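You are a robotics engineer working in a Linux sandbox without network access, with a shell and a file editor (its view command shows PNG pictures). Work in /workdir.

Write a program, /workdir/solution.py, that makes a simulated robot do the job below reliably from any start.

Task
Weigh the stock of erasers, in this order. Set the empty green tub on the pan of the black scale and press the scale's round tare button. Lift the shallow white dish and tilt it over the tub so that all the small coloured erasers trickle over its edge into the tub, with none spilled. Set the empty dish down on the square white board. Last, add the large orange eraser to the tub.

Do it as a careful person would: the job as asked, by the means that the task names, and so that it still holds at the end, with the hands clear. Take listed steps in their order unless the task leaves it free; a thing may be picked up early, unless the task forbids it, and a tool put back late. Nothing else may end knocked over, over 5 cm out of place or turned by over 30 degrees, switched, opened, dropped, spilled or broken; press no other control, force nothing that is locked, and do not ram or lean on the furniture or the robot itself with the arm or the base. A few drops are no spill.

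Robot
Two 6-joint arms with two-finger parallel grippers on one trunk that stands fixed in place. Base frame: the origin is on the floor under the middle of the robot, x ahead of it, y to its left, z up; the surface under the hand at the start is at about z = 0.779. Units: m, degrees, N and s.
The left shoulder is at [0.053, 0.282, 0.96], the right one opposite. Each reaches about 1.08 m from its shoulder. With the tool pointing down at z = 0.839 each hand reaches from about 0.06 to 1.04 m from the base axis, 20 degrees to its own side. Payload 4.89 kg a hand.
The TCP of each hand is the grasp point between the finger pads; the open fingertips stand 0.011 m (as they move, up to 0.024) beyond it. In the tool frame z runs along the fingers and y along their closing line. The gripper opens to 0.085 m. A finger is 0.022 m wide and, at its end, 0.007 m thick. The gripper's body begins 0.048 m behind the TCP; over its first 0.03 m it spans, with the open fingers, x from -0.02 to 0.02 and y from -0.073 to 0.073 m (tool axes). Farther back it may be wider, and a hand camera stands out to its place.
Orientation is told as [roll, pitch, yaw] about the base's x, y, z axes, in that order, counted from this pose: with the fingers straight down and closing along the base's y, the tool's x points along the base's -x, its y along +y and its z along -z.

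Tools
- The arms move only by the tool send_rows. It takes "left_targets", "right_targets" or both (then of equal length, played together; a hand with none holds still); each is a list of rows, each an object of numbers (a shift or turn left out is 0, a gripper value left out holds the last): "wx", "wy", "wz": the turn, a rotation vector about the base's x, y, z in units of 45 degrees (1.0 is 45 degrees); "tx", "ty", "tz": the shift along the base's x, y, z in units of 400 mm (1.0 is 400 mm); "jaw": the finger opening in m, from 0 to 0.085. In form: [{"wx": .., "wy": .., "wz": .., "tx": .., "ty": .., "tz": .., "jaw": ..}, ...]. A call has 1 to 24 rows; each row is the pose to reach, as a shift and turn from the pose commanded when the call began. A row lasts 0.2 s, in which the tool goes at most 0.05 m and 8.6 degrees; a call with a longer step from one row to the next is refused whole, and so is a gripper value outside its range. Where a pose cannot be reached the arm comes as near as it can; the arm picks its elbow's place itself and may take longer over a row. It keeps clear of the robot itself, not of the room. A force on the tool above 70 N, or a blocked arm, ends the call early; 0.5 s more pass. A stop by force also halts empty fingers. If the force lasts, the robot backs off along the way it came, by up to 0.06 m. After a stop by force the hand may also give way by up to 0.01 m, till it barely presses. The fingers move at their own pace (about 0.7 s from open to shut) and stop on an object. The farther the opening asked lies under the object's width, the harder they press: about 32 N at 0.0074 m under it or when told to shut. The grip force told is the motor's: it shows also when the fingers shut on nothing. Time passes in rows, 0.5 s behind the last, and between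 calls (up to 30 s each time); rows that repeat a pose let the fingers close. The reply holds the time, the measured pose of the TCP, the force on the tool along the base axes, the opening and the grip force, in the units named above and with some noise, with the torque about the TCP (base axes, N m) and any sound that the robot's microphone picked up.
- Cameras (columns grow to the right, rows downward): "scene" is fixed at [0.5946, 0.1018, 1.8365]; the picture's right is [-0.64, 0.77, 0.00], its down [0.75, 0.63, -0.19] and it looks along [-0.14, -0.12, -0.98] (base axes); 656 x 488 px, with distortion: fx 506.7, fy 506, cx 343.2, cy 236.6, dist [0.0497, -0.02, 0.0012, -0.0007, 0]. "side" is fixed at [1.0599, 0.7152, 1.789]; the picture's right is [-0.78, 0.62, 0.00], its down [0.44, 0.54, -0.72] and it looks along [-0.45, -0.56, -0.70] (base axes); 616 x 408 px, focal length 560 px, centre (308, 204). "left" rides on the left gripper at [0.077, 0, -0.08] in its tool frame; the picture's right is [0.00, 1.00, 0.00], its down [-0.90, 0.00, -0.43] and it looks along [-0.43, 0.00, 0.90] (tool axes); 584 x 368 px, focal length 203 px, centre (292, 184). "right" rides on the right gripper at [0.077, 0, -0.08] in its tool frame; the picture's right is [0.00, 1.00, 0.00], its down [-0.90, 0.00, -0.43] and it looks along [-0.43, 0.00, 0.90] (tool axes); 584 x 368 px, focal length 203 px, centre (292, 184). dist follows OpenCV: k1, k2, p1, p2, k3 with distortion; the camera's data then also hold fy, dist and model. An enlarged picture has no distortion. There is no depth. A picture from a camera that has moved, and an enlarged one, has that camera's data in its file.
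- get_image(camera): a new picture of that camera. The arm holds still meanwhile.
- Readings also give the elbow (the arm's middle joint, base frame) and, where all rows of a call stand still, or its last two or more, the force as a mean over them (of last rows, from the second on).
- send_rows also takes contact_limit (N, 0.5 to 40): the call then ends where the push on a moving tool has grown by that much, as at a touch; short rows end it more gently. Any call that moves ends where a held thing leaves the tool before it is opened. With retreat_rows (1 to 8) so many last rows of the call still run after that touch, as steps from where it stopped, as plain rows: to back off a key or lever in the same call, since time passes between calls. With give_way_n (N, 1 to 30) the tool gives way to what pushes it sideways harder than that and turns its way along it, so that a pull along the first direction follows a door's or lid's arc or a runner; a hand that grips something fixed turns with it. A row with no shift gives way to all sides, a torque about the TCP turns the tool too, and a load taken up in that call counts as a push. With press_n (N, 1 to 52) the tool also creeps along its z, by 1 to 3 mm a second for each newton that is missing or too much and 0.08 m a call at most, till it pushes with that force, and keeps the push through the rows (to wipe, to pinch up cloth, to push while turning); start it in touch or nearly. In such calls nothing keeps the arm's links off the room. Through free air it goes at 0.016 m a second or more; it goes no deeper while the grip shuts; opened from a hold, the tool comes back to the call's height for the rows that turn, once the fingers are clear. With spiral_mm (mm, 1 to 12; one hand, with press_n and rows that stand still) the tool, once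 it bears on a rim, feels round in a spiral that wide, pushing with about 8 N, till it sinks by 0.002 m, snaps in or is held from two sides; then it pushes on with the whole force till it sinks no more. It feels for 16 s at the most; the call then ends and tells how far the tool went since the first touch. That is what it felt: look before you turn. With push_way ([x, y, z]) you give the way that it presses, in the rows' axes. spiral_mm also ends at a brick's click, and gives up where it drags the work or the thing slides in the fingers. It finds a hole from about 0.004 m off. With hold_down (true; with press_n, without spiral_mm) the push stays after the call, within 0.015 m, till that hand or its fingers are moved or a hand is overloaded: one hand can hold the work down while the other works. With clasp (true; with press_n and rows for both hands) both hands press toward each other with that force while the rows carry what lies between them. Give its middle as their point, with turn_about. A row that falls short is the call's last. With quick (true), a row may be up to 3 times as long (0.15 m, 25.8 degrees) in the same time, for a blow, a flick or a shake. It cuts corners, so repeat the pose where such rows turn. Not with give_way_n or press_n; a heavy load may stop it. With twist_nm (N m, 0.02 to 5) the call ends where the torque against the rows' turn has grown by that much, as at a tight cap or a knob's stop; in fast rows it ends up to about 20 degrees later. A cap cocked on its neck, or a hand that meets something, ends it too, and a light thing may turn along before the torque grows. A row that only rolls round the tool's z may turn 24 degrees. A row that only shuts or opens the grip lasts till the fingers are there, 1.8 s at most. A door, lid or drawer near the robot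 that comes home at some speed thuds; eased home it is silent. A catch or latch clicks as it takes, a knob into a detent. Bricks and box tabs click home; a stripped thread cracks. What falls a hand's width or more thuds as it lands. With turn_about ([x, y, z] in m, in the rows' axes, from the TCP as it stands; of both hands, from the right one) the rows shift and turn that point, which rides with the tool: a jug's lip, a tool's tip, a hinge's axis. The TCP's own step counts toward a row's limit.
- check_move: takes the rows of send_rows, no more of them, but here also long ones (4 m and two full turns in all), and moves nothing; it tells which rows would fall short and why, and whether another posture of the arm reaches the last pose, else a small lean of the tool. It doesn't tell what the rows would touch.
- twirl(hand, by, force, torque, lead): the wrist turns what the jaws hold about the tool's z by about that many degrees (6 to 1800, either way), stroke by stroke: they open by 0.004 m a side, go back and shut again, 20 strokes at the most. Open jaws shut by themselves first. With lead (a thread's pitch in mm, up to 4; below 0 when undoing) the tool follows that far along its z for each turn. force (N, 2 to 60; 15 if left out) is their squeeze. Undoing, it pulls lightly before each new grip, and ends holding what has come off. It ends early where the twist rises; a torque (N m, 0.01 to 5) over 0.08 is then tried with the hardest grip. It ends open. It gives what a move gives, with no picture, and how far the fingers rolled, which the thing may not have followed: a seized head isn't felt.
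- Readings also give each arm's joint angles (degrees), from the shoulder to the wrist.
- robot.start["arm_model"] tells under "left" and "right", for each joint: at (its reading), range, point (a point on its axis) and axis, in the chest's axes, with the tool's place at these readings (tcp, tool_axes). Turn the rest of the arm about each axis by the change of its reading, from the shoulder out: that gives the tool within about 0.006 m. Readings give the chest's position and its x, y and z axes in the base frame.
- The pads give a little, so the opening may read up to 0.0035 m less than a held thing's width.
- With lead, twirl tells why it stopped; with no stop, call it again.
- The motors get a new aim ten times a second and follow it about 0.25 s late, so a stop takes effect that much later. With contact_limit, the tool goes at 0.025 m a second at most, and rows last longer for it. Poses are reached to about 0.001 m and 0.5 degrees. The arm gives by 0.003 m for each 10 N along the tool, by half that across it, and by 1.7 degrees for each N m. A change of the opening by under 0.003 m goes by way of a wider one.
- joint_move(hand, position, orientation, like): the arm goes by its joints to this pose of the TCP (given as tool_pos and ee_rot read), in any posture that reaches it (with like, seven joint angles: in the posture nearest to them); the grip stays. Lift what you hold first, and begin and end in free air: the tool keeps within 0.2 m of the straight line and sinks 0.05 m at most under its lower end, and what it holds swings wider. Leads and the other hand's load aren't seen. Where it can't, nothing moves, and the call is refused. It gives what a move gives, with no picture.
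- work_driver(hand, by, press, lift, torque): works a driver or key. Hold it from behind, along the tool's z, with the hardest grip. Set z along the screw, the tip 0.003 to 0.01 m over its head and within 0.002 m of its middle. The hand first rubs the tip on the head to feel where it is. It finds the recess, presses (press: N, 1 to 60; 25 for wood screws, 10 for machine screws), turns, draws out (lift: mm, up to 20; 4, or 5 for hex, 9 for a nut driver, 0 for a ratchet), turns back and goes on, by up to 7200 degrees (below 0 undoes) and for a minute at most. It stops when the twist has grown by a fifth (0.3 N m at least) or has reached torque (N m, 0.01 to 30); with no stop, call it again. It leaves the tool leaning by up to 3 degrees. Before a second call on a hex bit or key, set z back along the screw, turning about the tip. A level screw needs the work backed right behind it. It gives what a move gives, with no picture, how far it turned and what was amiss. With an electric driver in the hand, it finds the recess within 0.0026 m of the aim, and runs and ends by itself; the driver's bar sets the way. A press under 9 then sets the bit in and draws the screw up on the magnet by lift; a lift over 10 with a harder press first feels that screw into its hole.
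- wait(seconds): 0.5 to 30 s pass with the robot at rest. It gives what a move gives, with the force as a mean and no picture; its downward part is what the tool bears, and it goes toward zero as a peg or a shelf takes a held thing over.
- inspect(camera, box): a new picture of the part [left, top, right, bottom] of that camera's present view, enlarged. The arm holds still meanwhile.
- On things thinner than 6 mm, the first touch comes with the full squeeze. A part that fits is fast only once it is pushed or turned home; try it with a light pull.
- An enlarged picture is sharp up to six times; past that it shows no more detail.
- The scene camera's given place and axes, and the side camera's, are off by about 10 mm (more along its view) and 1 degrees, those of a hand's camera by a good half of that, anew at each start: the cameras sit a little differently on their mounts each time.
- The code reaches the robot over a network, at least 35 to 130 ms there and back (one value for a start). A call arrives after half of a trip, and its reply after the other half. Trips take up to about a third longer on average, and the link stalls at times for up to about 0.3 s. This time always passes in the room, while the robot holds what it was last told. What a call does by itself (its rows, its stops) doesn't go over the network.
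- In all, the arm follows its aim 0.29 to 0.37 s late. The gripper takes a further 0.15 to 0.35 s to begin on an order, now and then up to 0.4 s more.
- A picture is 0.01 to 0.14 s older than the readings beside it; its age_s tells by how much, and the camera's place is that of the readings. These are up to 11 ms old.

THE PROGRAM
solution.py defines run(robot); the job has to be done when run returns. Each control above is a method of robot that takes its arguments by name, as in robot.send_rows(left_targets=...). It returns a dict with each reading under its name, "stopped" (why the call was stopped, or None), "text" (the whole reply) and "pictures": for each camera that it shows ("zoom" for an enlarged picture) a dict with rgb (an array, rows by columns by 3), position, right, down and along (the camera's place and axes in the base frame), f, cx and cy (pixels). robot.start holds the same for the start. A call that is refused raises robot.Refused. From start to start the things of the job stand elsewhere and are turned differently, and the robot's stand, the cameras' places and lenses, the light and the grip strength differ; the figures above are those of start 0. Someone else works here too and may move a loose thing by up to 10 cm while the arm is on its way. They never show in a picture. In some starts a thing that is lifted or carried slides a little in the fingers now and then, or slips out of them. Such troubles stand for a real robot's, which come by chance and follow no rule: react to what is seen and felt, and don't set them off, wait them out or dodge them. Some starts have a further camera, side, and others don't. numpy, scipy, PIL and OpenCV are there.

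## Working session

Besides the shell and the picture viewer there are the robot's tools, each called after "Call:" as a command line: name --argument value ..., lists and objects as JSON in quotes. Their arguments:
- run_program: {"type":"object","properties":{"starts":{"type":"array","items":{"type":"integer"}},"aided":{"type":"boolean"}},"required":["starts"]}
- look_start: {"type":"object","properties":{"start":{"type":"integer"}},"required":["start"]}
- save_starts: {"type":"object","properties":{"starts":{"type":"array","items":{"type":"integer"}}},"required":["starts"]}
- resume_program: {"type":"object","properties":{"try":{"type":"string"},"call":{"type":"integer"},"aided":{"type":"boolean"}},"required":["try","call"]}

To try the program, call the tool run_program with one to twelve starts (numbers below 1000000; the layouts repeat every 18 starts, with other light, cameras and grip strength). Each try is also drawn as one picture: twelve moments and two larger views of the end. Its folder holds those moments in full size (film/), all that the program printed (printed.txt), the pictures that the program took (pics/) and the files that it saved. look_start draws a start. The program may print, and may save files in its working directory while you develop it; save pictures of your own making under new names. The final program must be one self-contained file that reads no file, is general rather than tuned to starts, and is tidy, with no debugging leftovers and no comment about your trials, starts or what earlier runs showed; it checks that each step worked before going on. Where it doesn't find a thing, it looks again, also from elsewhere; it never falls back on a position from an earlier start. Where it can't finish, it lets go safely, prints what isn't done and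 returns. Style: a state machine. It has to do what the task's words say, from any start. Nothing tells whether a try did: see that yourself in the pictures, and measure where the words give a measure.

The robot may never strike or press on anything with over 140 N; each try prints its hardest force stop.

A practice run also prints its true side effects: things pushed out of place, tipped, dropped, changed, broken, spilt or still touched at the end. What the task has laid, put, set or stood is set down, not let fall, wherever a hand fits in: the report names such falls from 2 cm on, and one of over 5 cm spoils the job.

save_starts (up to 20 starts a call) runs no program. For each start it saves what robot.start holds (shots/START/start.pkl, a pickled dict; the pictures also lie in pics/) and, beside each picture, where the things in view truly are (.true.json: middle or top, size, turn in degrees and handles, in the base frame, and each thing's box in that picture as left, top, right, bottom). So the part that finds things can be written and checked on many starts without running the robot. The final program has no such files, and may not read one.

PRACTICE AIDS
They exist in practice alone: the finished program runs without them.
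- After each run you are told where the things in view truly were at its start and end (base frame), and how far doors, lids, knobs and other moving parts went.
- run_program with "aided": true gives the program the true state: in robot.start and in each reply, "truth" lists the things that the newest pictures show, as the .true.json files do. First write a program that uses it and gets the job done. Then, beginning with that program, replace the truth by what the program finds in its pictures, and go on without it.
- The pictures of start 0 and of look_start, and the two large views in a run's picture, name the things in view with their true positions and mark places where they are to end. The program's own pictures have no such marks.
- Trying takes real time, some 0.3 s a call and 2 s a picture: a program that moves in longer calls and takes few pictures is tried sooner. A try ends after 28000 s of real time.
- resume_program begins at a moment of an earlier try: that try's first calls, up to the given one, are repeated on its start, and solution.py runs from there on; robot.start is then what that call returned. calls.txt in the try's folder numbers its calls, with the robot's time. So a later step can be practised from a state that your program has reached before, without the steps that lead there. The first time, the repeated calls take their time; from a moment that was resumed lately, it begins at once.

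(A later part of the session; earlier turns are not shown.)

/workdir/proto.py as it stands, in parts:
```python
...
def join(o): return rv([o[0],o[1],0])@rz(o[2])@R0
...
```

View /workdir/v/a.png

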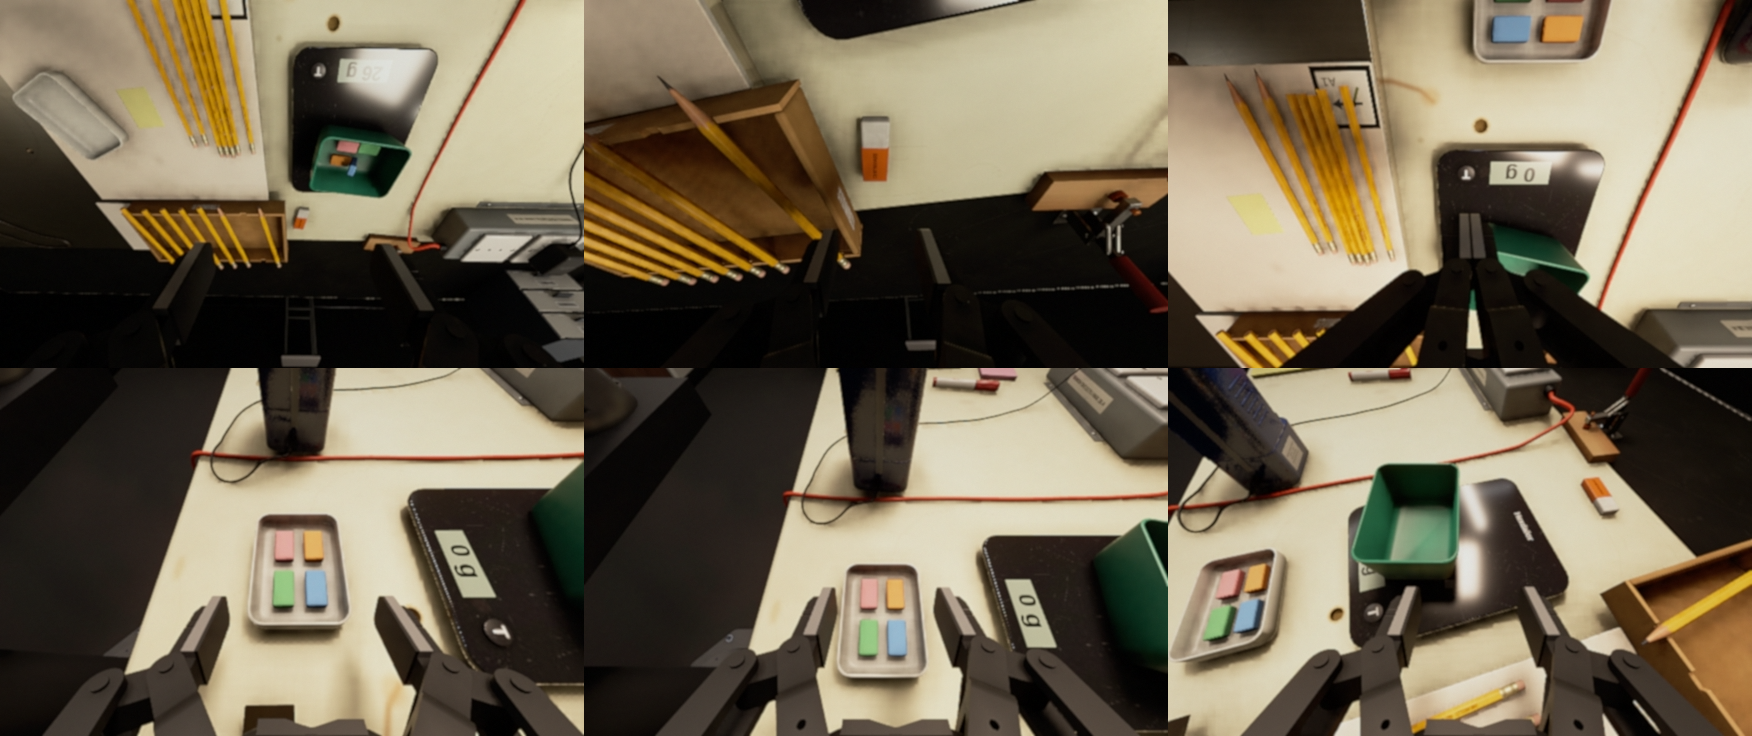

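```bash
cd /workdir; mkdir -p src; cat > src/a_head.py <<'E'
"""Weigh the stock of erasers: tub on the scale, tare, pour the dish, put it away, add the large eraser.

The left arm does the work and sees with its hand camera; the right arm stays out of the way.
Lengths are in metres and angles in degrees, in the base frame unless a name says otherwise.
"""
from dataclasses import dataclass, replace
from itertools import product

import cv2
import numpy as np
from scipy import ndimage
from scipy.optimize import least_squares
from scipy.spatial.transform import Rotation

UP = np.array([0.0, 0.0, 1.0])
FINGERS_DOWN = np.diag([-1.0, 1.0, -1.0])


# ---------------------------------------------------------------- geometry

def turn(vector):
    """The rotation matrix of a rotation vector."""
    return Rotation.from_rotvec(vector, degrees=True).as_matrix()


def turn_between(start, end):
    return Rotation.from_matrix(end @ start.T).as_rotvec(degrees=True)


def heading(angle):
    return np.array([np.cos(np.radians(angle)), np.sin(np.radians(angle)), 0.0])


def bearing(vector):
    return np.degrees(np.arctan2(vector[1], vector[0]))


def wrap(angle, period=360):
    return (angle + period / 2) % period - period / 2


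@dataclass(frozen=True)
class Pose:
    """A place and a set of axes (as columns)."""
    at: np.ndarray
    axes: np.ndarray

    @staticmethod
    def level(at, yaw=0.0):
        return Pose(np.array(at, float), turn(UP * yaw))

    @staticmethod
    def tool(at, yaw=0.0, lean=0.0):
        """Fingers down, turned by yaw; a positive lean swings them toward the camera's side."""
        return Pose(np.array(at, float), turn(UP * yaw) @ turn([0, lean, 0]) @ FINGERS_DOWN)

    def __matmul__(self, other):
        return Pose(self.at + self.axes @ other.at, self.axes @ other.axes)

    def __add__(self, shift):
        return Pose(self.at + shift, self.axes)

    def inverse(self):
        return Pose(-self.axes.T @ self.at, self.axes.T)

    def place(self, points):
        return np.asarray(points) @ self.axes.T + self.at

    def nudged(self, step):
        """Shifted by step[:3] and turned by step[3:], both in its own axes."""
        return self @ Pose(np.array(step[:3], float), turn(step[3:]))

    @property
    def yaw(self):
        return bearing(self.axes[:, 0])

    @property
    def tilt(self):
        return np.degrees(np.arccos(np.clip(self.axes[2, 2], -1, 1)))


def outline(length, width, radius, z=0.0, spacing=0.004):
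    """Points and outward normals along a rounded rectangle whose length lies along x."""
    points, normals = [], []
    for quarter in range(4):
        out, on = heading(90 * quarter), heading(90 * quarter + 90)
        reach, half = (length / 2, width / 2) if quarter % 2 == 0 else (width / 2, length / 2)
        for along in np.linspace(radius - half, half - radius, max(2, round(2 * half / spacing))):
            points.append(out * reach + on * along)
            normals.append(out)
        for angle in (22.5, 45, 67.5):
            normals.append(heading(90 * quarter + angle))
            points.append(out * (reach - radius) + on * (half - radius) + normals[-1] * radius)
    return np.array(points) + UP * z, np.array(normals)


def block(low, high):
    return np.array(list(product(*zip(low, high))), float)


def fingertip(opening):
    """How far the fingertips stand beyond the TCP: they swing on an arc as they shut."""
    link = 0.057
    return 0.024 - link + np.sqrt(link ** 2 - (opening / 2 - 0.005) ** 2)


def gripper_parts(opening):
    """The corners of convex pieces that together cover the gripper, in the tool frame."""
    tip, gap = fingertip(opening), opening / 2
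    pad = block((-0.011, gap, tip - 0.038), (0.011, gap + 0.008, tip))
    joint = np.r_[block((-0.014, gap, tip - 0.038), (0.014, gap + 0.012, tip - 0.033)),
                  block((-0.02, gap, tip - 0.058), (0.02, gap + 0.031, tip - 0.046))]
    link = np.r_[joint[8:], block((-0.02, 0.005, -0.095), (0.02, 0.07, -0.08))]
    finger = [pad, joint, link]
    palm = block((-0.034, -0.04, -0.14), (0.034, 0.04, -0.062))
    return finger + [part * [1, -1, 1] for part in finger] + [palm]
E
cat > src/b_view.py <<'E'


# ---------------------------------------------------------------- pictures

@dataclass(frozen=True)
class Grid:
    """A patch of a level plane, cut into cells: rows run along x and columns along y."""
    corner: np.ndarray
    cell: float
    shape: tuple

    @staticmethod
    def around(middle, reach, cell):
        count = round(2 * reach / cell) + 1
        return Grid(np.array(middle, float) - [reach, reach, 0], cell, (count, count))

    def point(self, rows, columns):
        return self.corner + np.stack([rows, columns, np.zeros_like(rows)], -1) * self.cell

    def points(self):
        return self.point(*np.indices(self.shape))

    def read(self, values, points, outside):
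        index = np.moveaxis((points - self.corner)[..., :2] / self.cell, -1, 0)
        return ndimage.map_coordinates(values, index, order=1, cval=outside)


class View:
    """A picture with its camera, and which of its pixels the gripper leaves open."""

    def __init__(self, picture, correction=np.zeros(6), tool=None, opening=0.0):
        self.rgb = np.asarray(picture["rgb"], np.float32)[..., :3] / 255
        axes = np.column_stack([picture["right"], picture["down"], picture["along"]])
        self.nominal = Pose(np.array(picture["position"], float), Rotation.from_matrix(axes).as_matrix())
        self.camera = self.nominal.nudged(correction)
        self.focus = np.array([picture["f"], picture.get("fy", picture["f"])], float)
        self.centre = np.array([picture["cx"], picture["cy"]], float) - 0.5
        self.lens = np.array(picture.get("dist", np.zeros(5)), float)
        self.open = np.zeros(self.rgb.shape[:2], np.float32)
        self.open[2:-2, 2:-2] = 1
        if tool is not None:
            for part in gripper_parts(opening):
                self.cover(tool.place(part))

    def project(self, points):
        local = (np.asarray(points) - self.camera.at) @ self.camera.axes
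        flat = np.clip(local[..., :2] / np.maximum(local[..., 2:], 1e-4), -8, 8)
        if self.lens.any():
            k1, k2, p1, p2, k3 = self.lens
            square = np.minimum((flat ** 2).sum(-1, keepdims=True), 1.0)
            skew = np.array([p2, p1])
            flat = (flat * (1 + square * (k1 + square * (k2 + square * k3)) + 2 * (flat @ skew)[..., None])
                    + square * skew)
        return flat * self.focus + self.centre

    def sample(self, image, points):
        pixels = self.project(points).astype(np.float32)
        return cv2.remap(image, pixels, None, cv2.INTER_LINEAR, borderMode=cv2.BORDER_CONSTANT)

    def shadow(self, points, margin=0):
        """The pixels within the convex outline of these points."""
        mask = np.zeros(self.open.shape, np.uint8)
        hull = cv2.convexHull(np.round(self.project(points)).astype(np.int32))
        cv2.fillConvexPoly(mask, hull, 1)
        if margin:
            cv2.polylines(mask, [hull], True, 1, 2 * margin + 1)
        return mask > 0

    def cover(self, points):
        self.open[self.shadow(points, margin=5)] = 0


def mount_correction(views, middle):
    """The hand camera's true seat on the gripper, from marks seen in several hand poses.

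    Returns the step from the given camera pose to the true one, and how many marks agree with it.
    """
    grid = Grid.around(middle, 0.33, 0.0012)
    plane = grid.points()
    maps, seen = [], []
    for view in views:
        light = np.log(view.sample(view.rgb.mean(2), plane) + 0.03)
        detail = cv2.GaussianBlur(light, (0, 0), 1.0) - cv2.GaussianBlur(light, (0, 0), 8)
        maps.append(np.clip(128 + 130 * detail, 0, 255).astype(np.uint8))
        seen.append(ndimage.minimum_filter(view.sample(view.open, plane), 21))
    marks = cv2.goodFeaturesToTrack(maps[0], 400, 0.02, 7, mask=(seen[0] > 0.5).astype(np.uint8), blockSize=7)
    if marks is None:
        return np.zeros(6), 0
    sights, good = [], []
    for view, picture, visible in zip(views, maps, seen):
        there, ok, _ = cv2.calcOpticalFlowPyrLK(maps[0], picture, marks, None, winSize=(15, 15), maxLevel=3)
        back, _, _ = cv2.calcOpticalFlowPyrLK(picture, maps[0], there, None, winSize=(15, 15), maxLevel=3)
        points = grid.point(there[:, 0, 1], there[:, 0, 0])
        good.append((ok[:, 0] > 0) & (np.abs(back - marks).max((1, 2)) < 0.5) & (grid.read(visible, points, 0) > 0.5))
        sight = (points - view.camera.at) @ view.camera.axes
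        sights.append(sight / np.linalg.norm(sight, axis=1, keepdims=True))
    keep = np.sum(good, 0) >= 3
    sights, good = np.array(sights)[:, keep], np.array(good)[:, keep]
    if keep.sum() < 12:
        return np.zeros(6), 0

    def misses(step, weights):
        cameras = [view.nominal.nudged(step) for view in views]
        rays = np.array([sight @ camera.axes.T for sight, camera in zip(sights, cameras)])
        eyes = np.array([camera.at for camera in cameras])[:, None]
        across = (np.eye(3) - rays[..., None] * rays[..., None, :]) * weights[..., None, None]
        spots = np.linalg.solve(across.sum(0) + 1e-9 * np.eye(3), (across @ eyes[..., None]).sum(0))[..., 0]
        return np.cross(rays, spots - eyes) / np.linalg.norm(spots - eyes, axis=-1, keepdims=True)

    spread = np.array([0.005] * 3 + [0.6] * 3)
    step, weights = np.zeros(6), good.astype(float)
    for tolerance in (0.02, 0.008, 0.004, 0.002, 0.002):
        def residuals(step):
            return np.r_[(misses(step, weights) * np.sqrt(weights)[..., None]).ravel() / 0.002, step / spread]
        step = least_squares(residuals, step, x_scale=spread).x
        miss = np.linalg.norm(misses(step, weights), axis=-1)
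        weights = good / (1 + (miss / tolerance) ** 2) ** 2
    return step, int((np.sum(good & (miss < 0.004), 0) >= 3).sum())
E
cat > dev.py <<'E'
import glob,pickle,numpy as np,cv2,sys,types,time
np.set_printoptions(precision=4,suppress=True,linewidth=200)
src=''.join(open(f).read() for f in sorted(glob.glob('/workdir/src/*.py')))
S=types.ModuleType('S'); sys.modules['S']=S; exec(compile(src,'/workdir/built.py','exec'),S.__dict__); open('/workdir/built.py','w').write(src)
from S import *
def toolpose(last): return Pose(np.array(last['left_tool_pos']),Rotation.from_euler('xyz',last['left_ee_rot'],degrees=True).as_matrix()@FINGERS_DOWN)
def mkview(l,corr=np.zeros(6)):
    if l['cam']!='left': return View(l['pic'])
    return View(l['pic'],corr,toolpose(l['last']),l['last']['left_grip_width'])
def tr(l,name):
    for t in l['truth']:
        if t['name']==name: return t
def save(ims,cols,path='/workdir/v/a.png'):
    ims=[(np.clip(i,0,1)*255).astype(np.uint8) if i.dtype!=np.uint8 else i for i in ims]
    ims=[np.dstack([i]*3) if i.ndim==2 else i for i in ims]
    h=max(i.shape[0] for i in ims); w=max(i.shape[1] for i in ims)
    ims=[np.pad(i,((0,h-i.shape[0]),(0,w-i.shape[1]),(0,0))) for i in ims]
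    while len(ims)%cols: ims.append(np.zeros_like(ims[0]))
    cv2.imwrite(path,np.vstack([np.hstack(ims[i:i+cols]) for i in range(0,len(ims),cols)])[:,:,::-1])
E
cat > t_cal.py <<'E'
from dev import *
C={}
for s in (0,1,5,10,14,15):
    L=pickle.load(open(f'runs/004_start{s}/log.pkl','rb'))
    for idx in ((2,3,4,5,6,7),(2,3,6,7),(2,3,4,6),(2,4,6,7)):
        t=time.time(); c,n=mount_correction([mkview(L[i]) for i in idx],[0.62,0.1,0.78])
        print(s,idx,np.round(c[:3]*1000,1),np.round(c[3:],2),n,round(time.time()-t,1))
        C.setdefault(s,c)
pickle.dump(C,open('cal004.pkl','wb'))
E
python3 t_cal.py
```

```text
0 (2, 3, 4, 5, 6, 7) [-1.6  1.9  8.4] [ 0.29 -0.31 -0.48] 56 0.5
0 (2, 3, 6, 7) [-1.8  2.   9.7] [ 0.23 -0.27 -0.43] 31 0.3
0 (2, 3, 4, 6) [-1.3  2.3 10.5] [ 0.28 -0.37 -0.42] 46 0.4
0 (2, 4, 6, 7) [-1.5  2.5  9.1] [ 0.34 -0.39 -0.38] 36 0.3
1 (2, 3, 4, 5, 6, 7) [ 1.1 -4.8  0.4] [ 0.5  -0.27  0.13] 77 0.5
1 (2, 3, 6, 7) [ 0.8 -3.9  1.3] [ 0.56 -0.25  0.14] 43 0.3
1 (2, 3, 4, 6) [ 1.  -3.8  1.9] [ 0.52 -0.28  0.2 ] 64 0.3
1 (2, 4, 6, 7) [ 1.4 -4.6  1.5] [ 0.49 -0.32  0.2 ] 56 0.4
5 (2, 3, 4, 5, 6, 7) [-4.3 -0.3 -5.1] [-0.01  0.13  0.37] 61 0.5
5 (2, 3, 6, 7) [-4.2 -0.9 -4.9] [-0.13  0.13  0.34] 38 0.3
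5 (2, 3, 4, 6) [-4.4  0.6 -2.8] [-0.05  0.2   0.25] 47 0.3
5 (2, 4, 6, 7) [-4.5  0.2 -5. ] [0.   0.15 0.32] 34 0.3
10 (2, 3, 4, 5, 6, 7) [ 0.9  0.9 -2. ] [ 0.28  0.27 -0.2 ] 71 0.5
10 (2, 3, 6, 7) [ 1.   0.1 -2.9] [ 0.23  0.28 -0.22] 48 0.3
10 (2, 3, 4, 6) [ 0.6  0.  -3.3] [ 0.22  0.3  -0.15] 58 0.3
10 (2, 4, 6, 7) [ 1.   1.  -1.6] [ 0.25  0.24 -0.23] 45 0.3
14 (2, 3, 4, 5, 6, 7) [-1.1 -7.5  4.9] [ 0.77  0.1  -0.44] 59 0.4
14 (2, 3, 6, 7) [-1.6 -6.7  6.8] [ 0.77  0.15 -0.27] 31 0.4
14 (2, 3, 4, 6) [-1.4 -7.2  6.8] [ 0.74  0.1  -0.28] 39 0.2
14 (2, 4, 6, 7) [-1.  -6.3  6.2] [ 0.86  0.07 -0.41] 39 0.2
15 (2, 3, 4, 5, 6, 7) [-5.2 -2.  -2.6] [-0.01 -0.26  0.09] 55 0.4
15 (2, 3, 6, 7) [-5.3 -1.6 -1.5] [ 0.   -0.25  0.16] 42 0.3
15 (2, 3, 4, 6) [-5.1 -2.7 -2.7] [-0.12 -0.31  0.17] 45 0.2
15 (2, 4, 6, 7) [-4.8 -1.7 -1.5] [-0.03 -0.35  0.11] 35 0.3
```

```bash
cd /workdir; cat > t_geo.py <<'E'
from dev import *
C=pickle.load(open('cal004.pkl','rb'))
def ortho(v,c,yaw,reach,cell):
    g=Grid.around([0,0,0],reach,cell); P=Pose.level(c,yaw).place(g.points())
    im=(v.sample(v.rgb,P)*255).astype(np.uint8).copy()
    n=g.shape[0]
    for k in np.arange(-0.1,0.101,0.01):
        i=int(round((k+reach)/cell))
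        if 0<=i<n:
            ln=12 if abs(k*100)%5<1e-6 or abs(abs(k*100)%5-5)<1e-6 else 5
            im[i,:ln]=(255,0,255); im[:ln,i]=(255,0,255)
    return im
ims=[]
for s in (5,14):
    L=pickle.load(open(f'runs/004_start{s}/log.pkl','rb'))
    l=L[14]; v=mkview(l,C[s]); t=tr(l,'eraser dish'); ims.append(ortho(v,t['centre'][:2]+[0.78],t['yaw'],0.06,0.0003))
    l=L[12]; v=mkview(l,C[s]); t=tr(l,'kitchen scale tare button'); ims.append(ortho(v,[t['centre'][0],t['centre'][1]+0.055,0.778],0,0.1,0.0005))
    l=L[8]; v=mkview(l,C[s]); t=tr(l,'small parts tub'); ims.append(ortho(v,t['centre'][:2]+[0.84],t['yaw'],0.08,0.0004))
    l=[x for x in L if x['tag']=='eraser'][-1]; v=mkview(l,C[s]); t=tr(l,'eraser'); ims.append(ortho(v,t['centre'][:2]+[0.772],t['yaw'],0.04,0.0002))
save(ims,4)
E
python3 t_geo.py
```

```text
(no output)
```

View /workdir/v/a.png

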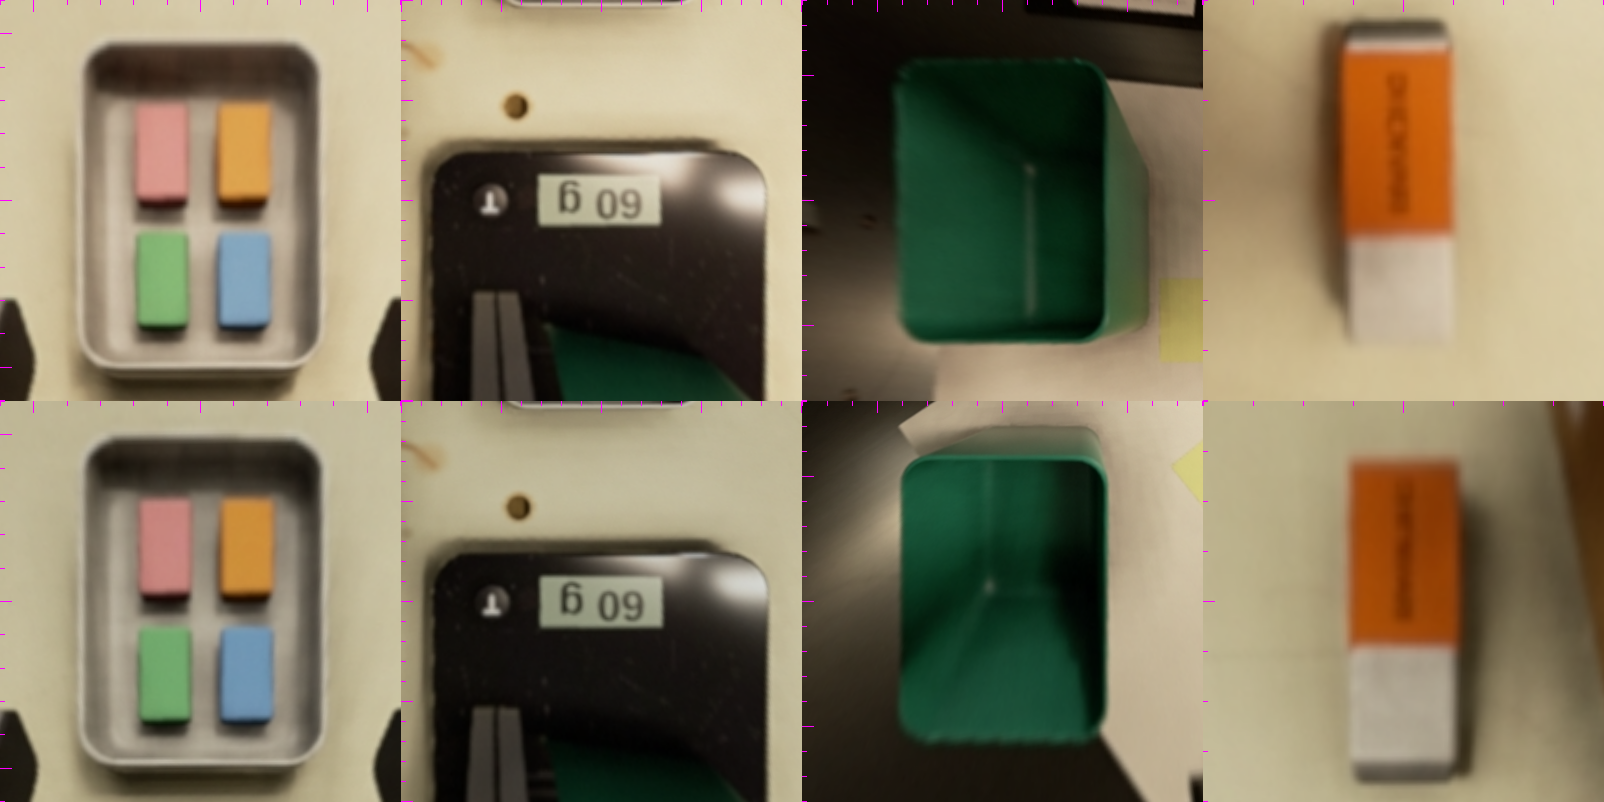

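```bash
cd /workdir; cat > t_col.py <<'E'
from dev import *
C=pickle.load(open('cal004.pkl','rb'))
def at(v,P):
    c=v.sample(v.rgb,np.array([[P]],float)); return cv2.cvtColor(c,cv2.COLOR_RGB2HSV)[0,0]
from collections import defaultdict
D=defaultdict(list)
for s in C:
    L=pickle.load(open(f'runs/004_start{s}/log.pkl','rb'))
    for l in L[1:]:
        v=mkview(l,C[s]); vis=lambda P: v.sample(v.open,np.array([[P]],float))[0,0]>0.9
        def add(k,P):
            if vis(P): D[k].append(at(v,P))
        if l['tag'] in('survey','dish','tare'):
            pan=tr(L[1],'kitchen scale pan')['top']
            for n,(dx,dy) in dict(pink=(-.25,.02),green=(-.25,-.02),orange=(-.224,.02),blue=(-.224,-.02)).items(): add(n,[pan[0]+dx,pan[1]+dy,0.773])
            add('table',[pan[0],pan[1]+0.12,0.76]); add('board',[pan[0]+0.07,pan[1]-0.22,0.785]); add('note',[pan[0]-0.058,pan[1]-0.282,0.785])
            add('pencil',[pan[0]-0.08,pan[1]-0.186,0.792]);add('tray',[pan[0]+0.19,pan[1]-0.16,0.77])
        if l['tag'] in('survey','eraser') and tr(l,'eraser'):
            t=tr(l,'eraser'); p=Pose.level(t['centre'],t['yaw']); add('sleeve',p.place([-0.012,0.005,0.006])); add('white',p.place([0.02,0,0.006]))
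        if l['tag'] in('survey','tub') and tr(l,'small parts tub'):
            t=tr(l,'small parts tub'); p=Pose.level(t['centre'],t['yaw'])
            for q in ([0.03,0.02,0.02],[-0.03,-0.02,0.02]): add('tub',p.place(q))
for k,a in D.items():
    a=np.array(a); 
    if k=='pink': a[:,0]=wrap(a[:,0])
    print(k,len(a),*[np.percentile(a[:,i],[2,10,50,90,98]).round(2) for i in range(3)])
E
python3 t_col.py
```

```text
table 53 [43.74 44.56 48.16 50.18 52.43] [0.1  0.12 0.15 0.24 0.25] [0.8  0.82 0.89 0.96 0.99]
board 35 [36.04 36.4  38.67 40.67 42.25] [0.13 0.13 0.17 0.23 0.24] [0.76 0.8  0.86 0.95 0.98]
note 44 [45.62 49.46 51.73 54.38 54.89] [0.32 0.34 0.4  0.44 0.49] [0.66 0.75 0.83 0.88 0.94]
pencil 54 [39.75 40.02 42.24 44.37 45.31] [0.67 0.73 0.86 0.97 0.97] [0.74 0.77 0.83 0.89 0.99]
tray 34 [30.08 30.4  31.27 39.47 45.57] [0.58 0.61 0.66 0.74 0.82] [0.49 0.5  0.62 0.81 0.86]
sleeve 49 [24.44 25.39 26.59 28.66 28.85] [0.64 0.71 0.91 0.95 0.97] [0.63 0.69 0.82 0.91 0.93]
white 49 [33.57 34.54 38.42 40.8  42.46] [0.08 0.08 0.14 0.18 0.21] [0.69 0.73 0.83 0.91 0.97]
tub 60 [138.76 142.1  148.07 152.93 154.9 ] [0.44 0.55 0.69 0.85 0.89] [0.11 0.14 0.3  0.41 0.45]
orange 51 [31.48 32.6  34.63 37.73 37.98] [0.55 0.56 0.66 0.74 0.76] [0.8  0.83 0.87 0.95 0.99]
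blue 52 [202.95 203.34 206.43 208.92 209.97] [0.26 0.27 0.35 0.38 0.41] [0.65 0.68 0.76 0.85 0.91]
pink 37 [ 0.63  1.86  7.05 10.8  11.46] [0.28 0.29 0.35 0.39 0.4 ] [0.79 0.81 0.86 0.94 0.98]
green 38 [101.92 102.66 110.39 120.29 120.99] [0.31 0.32 0.36 0.37 0.37] [0.65 0.66 0.73 0.8  0.84]
```

Call:
save_starts --starts '[100,101,102,103,104,105,106,107,108,109,110,111,112,113,114,115,116,117,118,119]'

```text
shots/100: start.pkl, pics/000_scene.true.json, pics/000_right.true.json, pics/000_left.true.json, pics/000_side.true.json
shots/101: start.pkl, pics/000_scene.true.json, pics/000_right.true.json, pics/000_left.true.json, pics/000_side.true.json
shots/102: start.pkl, pics/000_scene.true.json, pics/000_right.true.json, pics/000_left.true.json, pics/000_side.true.json
shots/103: start.pkl, pics/000_scene.true.json, pics/000_right.true.json, pics/000_left.true.json, pics/000_side.true.json
shots/104: start.pkl, pics/000_scene.true.json, pics/000_right.true.json, pics/000_left.true.json, pics/000_side.true.json
shots/105: start.pkl, pics/000_scene.true.json, pics/000_right.true.json, pics/000_left.true.json, pics/000_side.true.json
shots/106: start.pkl, pics/000_scene.true.json, pics/000_right.true.json, pics/000_left.true.json, pics/000_side.true.json
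shots/107: start.pkl, pics/000_scene.true.json, pics/000_right.true.json, pics/000_left.true.json, pics/000_side.true.json
shots/108: start.pkl, pics/000_scene.true.json, pics/000_right.true.json, pics/000_left.true.json, pics/000_side.true.json
shots/109: start.pkl, pics/000_scene.true.json, pics/000_right.true.json, pics/000_left.true.json, pics/000_side.true.json
shots/110: start.pkl, pics/000_scene.true.json, pics/000_right.true.json, pics/000_left.true.json, pics/000_side.true.json
shots/111: start.pkl, pics/000_scene.true.json, pics/000_right.true.json, pics/000_left.true.json, pics/000_side.true.json
shots/112: start.pkl, pics/000_scene.true.json, pics/000_right.true.json, pics/000_left.true.json, pics/000_side.true.json
shots/113: start.pkl, pics/000_scene.true.json, pics/000_right.true.json, pics/000_left.true.json, pics/000_side.true.json
shots/114: start.pkl, pics/000_scene.true.json, pics/000_right.true.json, pics/000_left.true.json, pics/000_side.true.json
shots/115: start.pkl, pics/000_scene.true.json, pics/000_right.true.json, pics/000_left.true.json, pics/000_side.true.json
shots/116: start.pkl, pics/000_scene.true.json, pics/000_right.true.json, pics/000_left.true.json, pics/000_side.true.json
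shots/117: start.pkl, pics/000_scene.true.json, pics/000_right.true.json, pics/000_left.true.json, pics/000_side.true.json
shots/118: start.pkl, pics/000_scene.true.json, pics/000_right.true.json, pics/000_left.true.json, pics/000_side.true.json
shots/119: start.pkl, pics/000_scene.true.json, pics/000_right.true.json, pics/000_left.true.json, pics/000_side.true.json
```

```bash
cd /workdir && ls && ls src runs shots && cat src/a_head.py src/b_view.py dev.py
```

```text
built.py
cal004.pkl
dev.py
e1.py
kin.py
mont.py
pics
proto.py
runs
shots
solution.py
src
start0
t_cal.py
t_col.py
t_geo.py
tab.py
v
runs:
002_start3
003_start3
004_start0
004_start1
004_start10
004_start14
004_start15
004_start5

shots:
0
1
10
100
101
102
103
104
105
106
107
108
109
11
110
111
112
113
114
115
116
117
118
119
12
13
14
15
16
17
2
3
4
5
6
7
8
9

src:
a_head.py
b_view.py
"""Weigh the stock of erasers: tub on the scale, tare, pour the dish, put it away, add the large eraser.

The left arm does the work and sees with its hand camera; the right arm stays out of the way.
Lengths are in metres and angles in degrees, in the base frame unless a name says otherwise.
"""
from dataclasses import dataclass, replace
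from itertools import product

import cv2
import numpy as np
from scipy import ndimage
from scipy.optimize import least_squares
from scipy.spatial.transform import Rotation

UP = np.array([0.0, 0.0, 1.0])
FINGERS_DOWN = np.diag([-1.0, 1.0, -1.0])


# ---------------------------------------------------------------- geometry

def turn(vector):
    """The rotation matrix of a rotation vector."""
    return Rotation.from_rotvec(vector, degrees=True).as_matrix()


def turn_between(start, end):
    return Rotation.from_matrix(end @ start.T).as_rotvec(degrees=True)


def heading(angle):
    return np.array([np.cos(np.radians(angle)), np.sin(np.radians(angle)), 0.0])


def bearing(vector):
    return np.degrees(np.arctan2(vector[1], vector[0]))


def wrap(angle, period=360):
    return (angle + period / 2) % period - period / 2


@dataclass(frozen=True)
class Pose:
    """A place and a set of axes (as columns)."""
    at: np.ndarray
    axes: np.ndarray

    @staticmethod
    def level(at, yaw=0.0):
        return Pose(np.array(at, float), turn(UP * yaw))

    @staticmethod
    def tool(at, yaw=0.0, lean=0.0):
        """Fingers down, turned by yaw; a positive lean swings them toward the camera's side."""
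        return Pose(np.array(at, float), turn(UP * yaw) @ turn([0, lean, 0]) @ FINGERS_DOWN)

    def __matmul__(self, other):
        return Pose(self.at + self.axes @ other.at, self.axes @ other.axes)

    def __add__(self, shift):
        return Pose(self.at + shift, self.axes)

    def inverse(self):
        return Pose(-self.axes.T @ self.at, self.axes.T)

    def place(self, points):
        return np.asarray(points) @ self.axes.T + self.at

    def nudged(self, step):
        """Shifted by step[:3] and turned by step[3:], both in its own axes."""
        return self @ Pose(np.array(step[:3], float), turn(step[3:]))

    @property
    def yaw(self):
        return bearing(self.axes[:, 0])

    @property
    def tilt(self):
        return np.degrees(np.arccos(np.clip(self.axes[2, 2], -1, 1)))


def outline(length, width, radius, z=0.0, spacing=0.004):
    """Points and outward normals along a rounded rectangle whose length lies along x."""
    points, normals = [], []
    for quarter in range(4):
        out, on = heading(90 * quarter), heading(90 * quarter + 90)
        reach, half = (length / 2, width / 2) if quarter % 2 == 0 else (width / 2, length / 2)
        for along in np.linspace(radius - half, half - radius, max(2, round(2 * half / spacing))):
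            points.append(out * reach + on * along)
            normals.append(out)
        for angle in (22.5, 45, 67.5):
            normals.append(heading(90 * quarter + angle))
            points.append(out * (reach - radius) + on * (half - radius) + normals[-1] * radius)
    return np.array(points) + UP * z, np.array(normals)


def block(low, high):
    return np.array(list(product(*zip(low, high))), float)


def fingertip(opening):
    """How far the fingertips stand beyond the TCP: they swing on an arc as they shut."""
    link = 0.057
    return 0.024 - link + np.sqrt(link ** 2 - (opening / 2 - 0.005) ** 2)


def gripper_parts(opening):
    """The corners of convex pieces that together cover the gripper, in the tool frame."""
    tip, gap = fingertip(opening), opening / 2
    pad = block((-0.011, gap, tip - 0.038), (0.011, gap + 0.008, tip))
    joint = np.r_[block((-0.014, gap, tip - 0.038), (0.014, gap + 0.012, tip - 0.033)),
                  block((-0.02, gap, tip - 0.058), (0.02, gap + 0.031, tip - 0.046))]
    link = np.r_[joint[8:], block((-0.02, 0.005, -0.095), (0.02, 0.07, -0.08))]
    finger = [pad, joint, link]
    palm = block((-0.034, -0.04, -0.14), (0.034, 0.04, -0.062))
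    return finger + [part * [1, -1, 1] for part in finger] + [palm]


# ---------------------------------------------------------------- pictures

@dataclass(frozen=True)
class Grid:
    """A patch of a level plane, cut into cells: rows run along x and columns along y."""
    corner: np.ndarray
    cell: float
    shape: tuple

    @staticmethod
    def around(middle, reach, cell):
        count = round(2 * reach / cell) + 1
        return Grid(np.array(middle, float) - [reach, reach, 0], cell, (count, count))

    def point(self, rows, columns):
        return self.corner + np.stack([rows, columns, np.zeros_like(rows)], -1) * self.cell

    def points(self):
        return self.point(*np.indices(self.shape))

    def read(self, values, points, outside):
        index = np.moveaxis((points - self.corner)[..., :2] / self.cell, -1, 0)
        return ndimage.map_coordinates(values, index, order=1, cval=outside)


class View:
    """A picture with its camera, and which of its pixels the gripper leaves open."""

    def __init__(self, picture, correction=np.zeros(6), tool=None, opening=0.0):
        self.rgb = np.asarray(picture["rgb"], np.float32)[..., :3] / 255
        axes = np.column_stack([picture["right"], picture["down"], picture["along"]])
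        self.nominal = Pose(np.array(picture["position"], float), Rotation.from_matrix(axes).as_matrix())
        self.camera = self.nominal.nudged(correction)
        self.focus = np.array([picture["f"], picture.get("fy", picture["f"])], float)
        self.centre = np.array([picture["cx"], picture["cy"]], float) - 0.5
        self.lens = np.array(picture.get("dist", np.zeros(5)), float)
        self.open = np.zeros(self.rgb.shape[:2], np.float32)
        self.open[2:-2, 2:-2] = 1
        if tool is not None:
            for part in gripper_parts(opening):
                self.cover(tool.place(part))

    def project(self, points):
        local = (np.asarray(points) - self.camera.at) @ self.camera.axes
        flat = np.clip(local[..., :2] / np.maximum(local[..., 2:], 1e-4), -8, 8)
        if self.lens.any():
            k1, k2, p1, p2, k3 = self.lens
            square = np.minimum((flat ** 2).sum(-1, keepdims=True), 1.0)
            skew = np.array([p2, p1])
            flat = (flat * (1 + square * (k1 + square * (k2 + square * k3)) + 2 * (flat @ skew)[..., None])
                    + square * skew)
        return flat * self.focus + self.centre

    def sample(self, image, points):
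        pixels = self.project(points).astype(np.float32)
        return cv2.remap(image, pixels, None, cv2.INTER_LINEAR, borderMode=cv2.BORDER_CONSTANT)

    def shadow(self, points, margin=0):
        """The pixels within the convex outline of these points."""
        mask = np.zeros(self.open.shape, np.uint8)
        hull = cv2.convexHull(np.round(self.project(points)).astype(np.int32))
        cv2.fillConvexPoly(mask, hull, 1)
        if margin:
            cv2.polylines(mask, [hull], True, 1, 2 * margin + 1)
        return mask > 0

    def cover(self, points):
        self.open[self.shadow(points, margin=5)] = 0


def mount_correction(views, middle):
    """The hand camera's true seat on the gripper, from marks seen in several hand poses.

    Returns the step from the given camera pose to the true one, and how many marks agree with it.
    """
    grid = Grid.around(middle, 0.33, 0.0012)
    plane = grid.points()
    maps, seen = [], []
    for view in views:
        light = np.log(view.sample(view.rgb.mean(2), plane) + 0.03)
        detail = cv2.GaussianBlur(light, (0, 0), 1.0) - cv2.GaussianBlur(light, (0, 0), 8)
        maps.append(np.clip(128 + 130 * detail, 0, 255).astype(np.uint8))
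        seen.append(ndimage.minimum_filter(view.sample(view.open, plane), 21))
    marks = cv2.goodFeaturesToTrack(maps[0], 400, 0.02, 7, mask=(seen[0] > 0.5).astype(np.uint8), blockSize=7)
    if marks is None:
        return np.zeros(6), 0
    sights, good = [], []
    for view, picture, visible in zip(views, maps, seen):
        there, ok, _ = cv2.calcOpticalFlowPyrLK(maps[0], picture, marks, None, winSize=(15, 15), maxLevel=3)
        back, _, _ = cv2.calcOpticalFlowPyrLK(picture, maps[0], there, None, winSize=(15, 15), maxLevel=3)
        points = grid.point(there[:, 0, 1], there[:, 0, 0])
        good.append((ok[:, 0] > 0) & (np.abs(back - marks).max((1, 2)) < 0.5) & (grid.read(visible, points, 0) > 0.5))
        sight = (points - view.camera.at) @ view.camera.axes
        sights.append(sight / np.linalg.norm(sight, axis=1, keepdims=True))
    keep = np.sum(good, 0) >= 3
    sights, good = np.array(sights)[:, keep], np.array(good)[:, keep]
    if keep.sum() < 12:
        return np.zeros(6), 0

    def misses(step, weights):
        cameras = [view.nominal.nudged(step) for view in views]
        rays = np.array([sight @ camera.axes.T for sight, camera in zip(sights, cameras)])
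        eyes = np.array([camera.at for camera in cameras])[:, None]
        across = (np.eye(3) - rays[..., None] * rays[..., None, :]) * weights[..., None, None]
        spots = np.linalg.solve(across.sum(0) + 1e-9 * np.eye(3), (across @ eyes[..., None]).sum(0))[..., 0]
        return np.cross(rays, spots - eyes) / np.linalg.norm(spots - eyes, axis=-1, keepdims=True)

    spread = np.array([0.005] * 3 + [0.6] * 3)
    step, weights = np.zeros(6), good.astype(float)
    for tolerance in (0.02, 0.008, 0.004, 0.002, 0.002):
        def residuals(step):
            return np.r_[(misses(step, weights) * np.sqrt(weights)[..., None]).ravel() / 0.002, step / spread]
        step = least_squares(residuals, step, x_scale=spread).x
        miss = np.linalg.norm(misses(step, weights), axis=-1)
        weights = good / (1 + (miss / tolerance) ** 2) ** 2
    return step, int((np.sum(good & (miss < 0.004), 0) >= 3).sum())
import glob,pickle,numpy as np,cv2,sys,types,time
np.set_printoptions(precision=4,suppress=True,linewidth=200)
src=''.join(open(f).read() for f in sorted(glob.glob('/workdir/src/*.py')))
S=types.ModuleType('S'); sys.modules['S']=S; exec(compile(src,'/workdir/built.py','exec'),S.__dict__); open('/workdir/built.py','w').write(src)
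from S import *
def toolpose(last): return Pose(np.array(last['left_tool_pos']),Rotation.from_euler('xyz',last['left_ee_rot'],degrees=True).as_matrix()@FINGERS_DOWN)
def mkview(l,corr=np.zeros(6)):
    if l['cam']!='left': return View(l['pic'])
    return View(l['pic'],corr,toolpose(l['last']),l['last']['left_grip_width'])
def tr(l,name):
    for t in l['truth']:
        if t['name']==name: return t
def save(ims,cols,path='/workdir/v/a.png'):
    ims=[(np.clip(i,0,1)*255).astype(np.uint8) if i.dtype!=np.uint8 else i for i in ims]
    ims=[np.dstack([i]*3) if i.ndim==2 else i for i in ims]
    h=max(i.shape[0] for i in ims); w=max(i.shape[1] for i in ims)
    ims=[np.pad(i,((0,h-i.shape[0]),(0,w-i.shape[1]),(0,0))) for i in ims]
    while len(ims)%cols: ims.append(np.zeros_like(ims[0]))
    cv2.imwrite(path,np.vstack([np.hstack(ims[i:i+cols]) for i in range(0,len(ims),cols)])[:,:,::-1])
```

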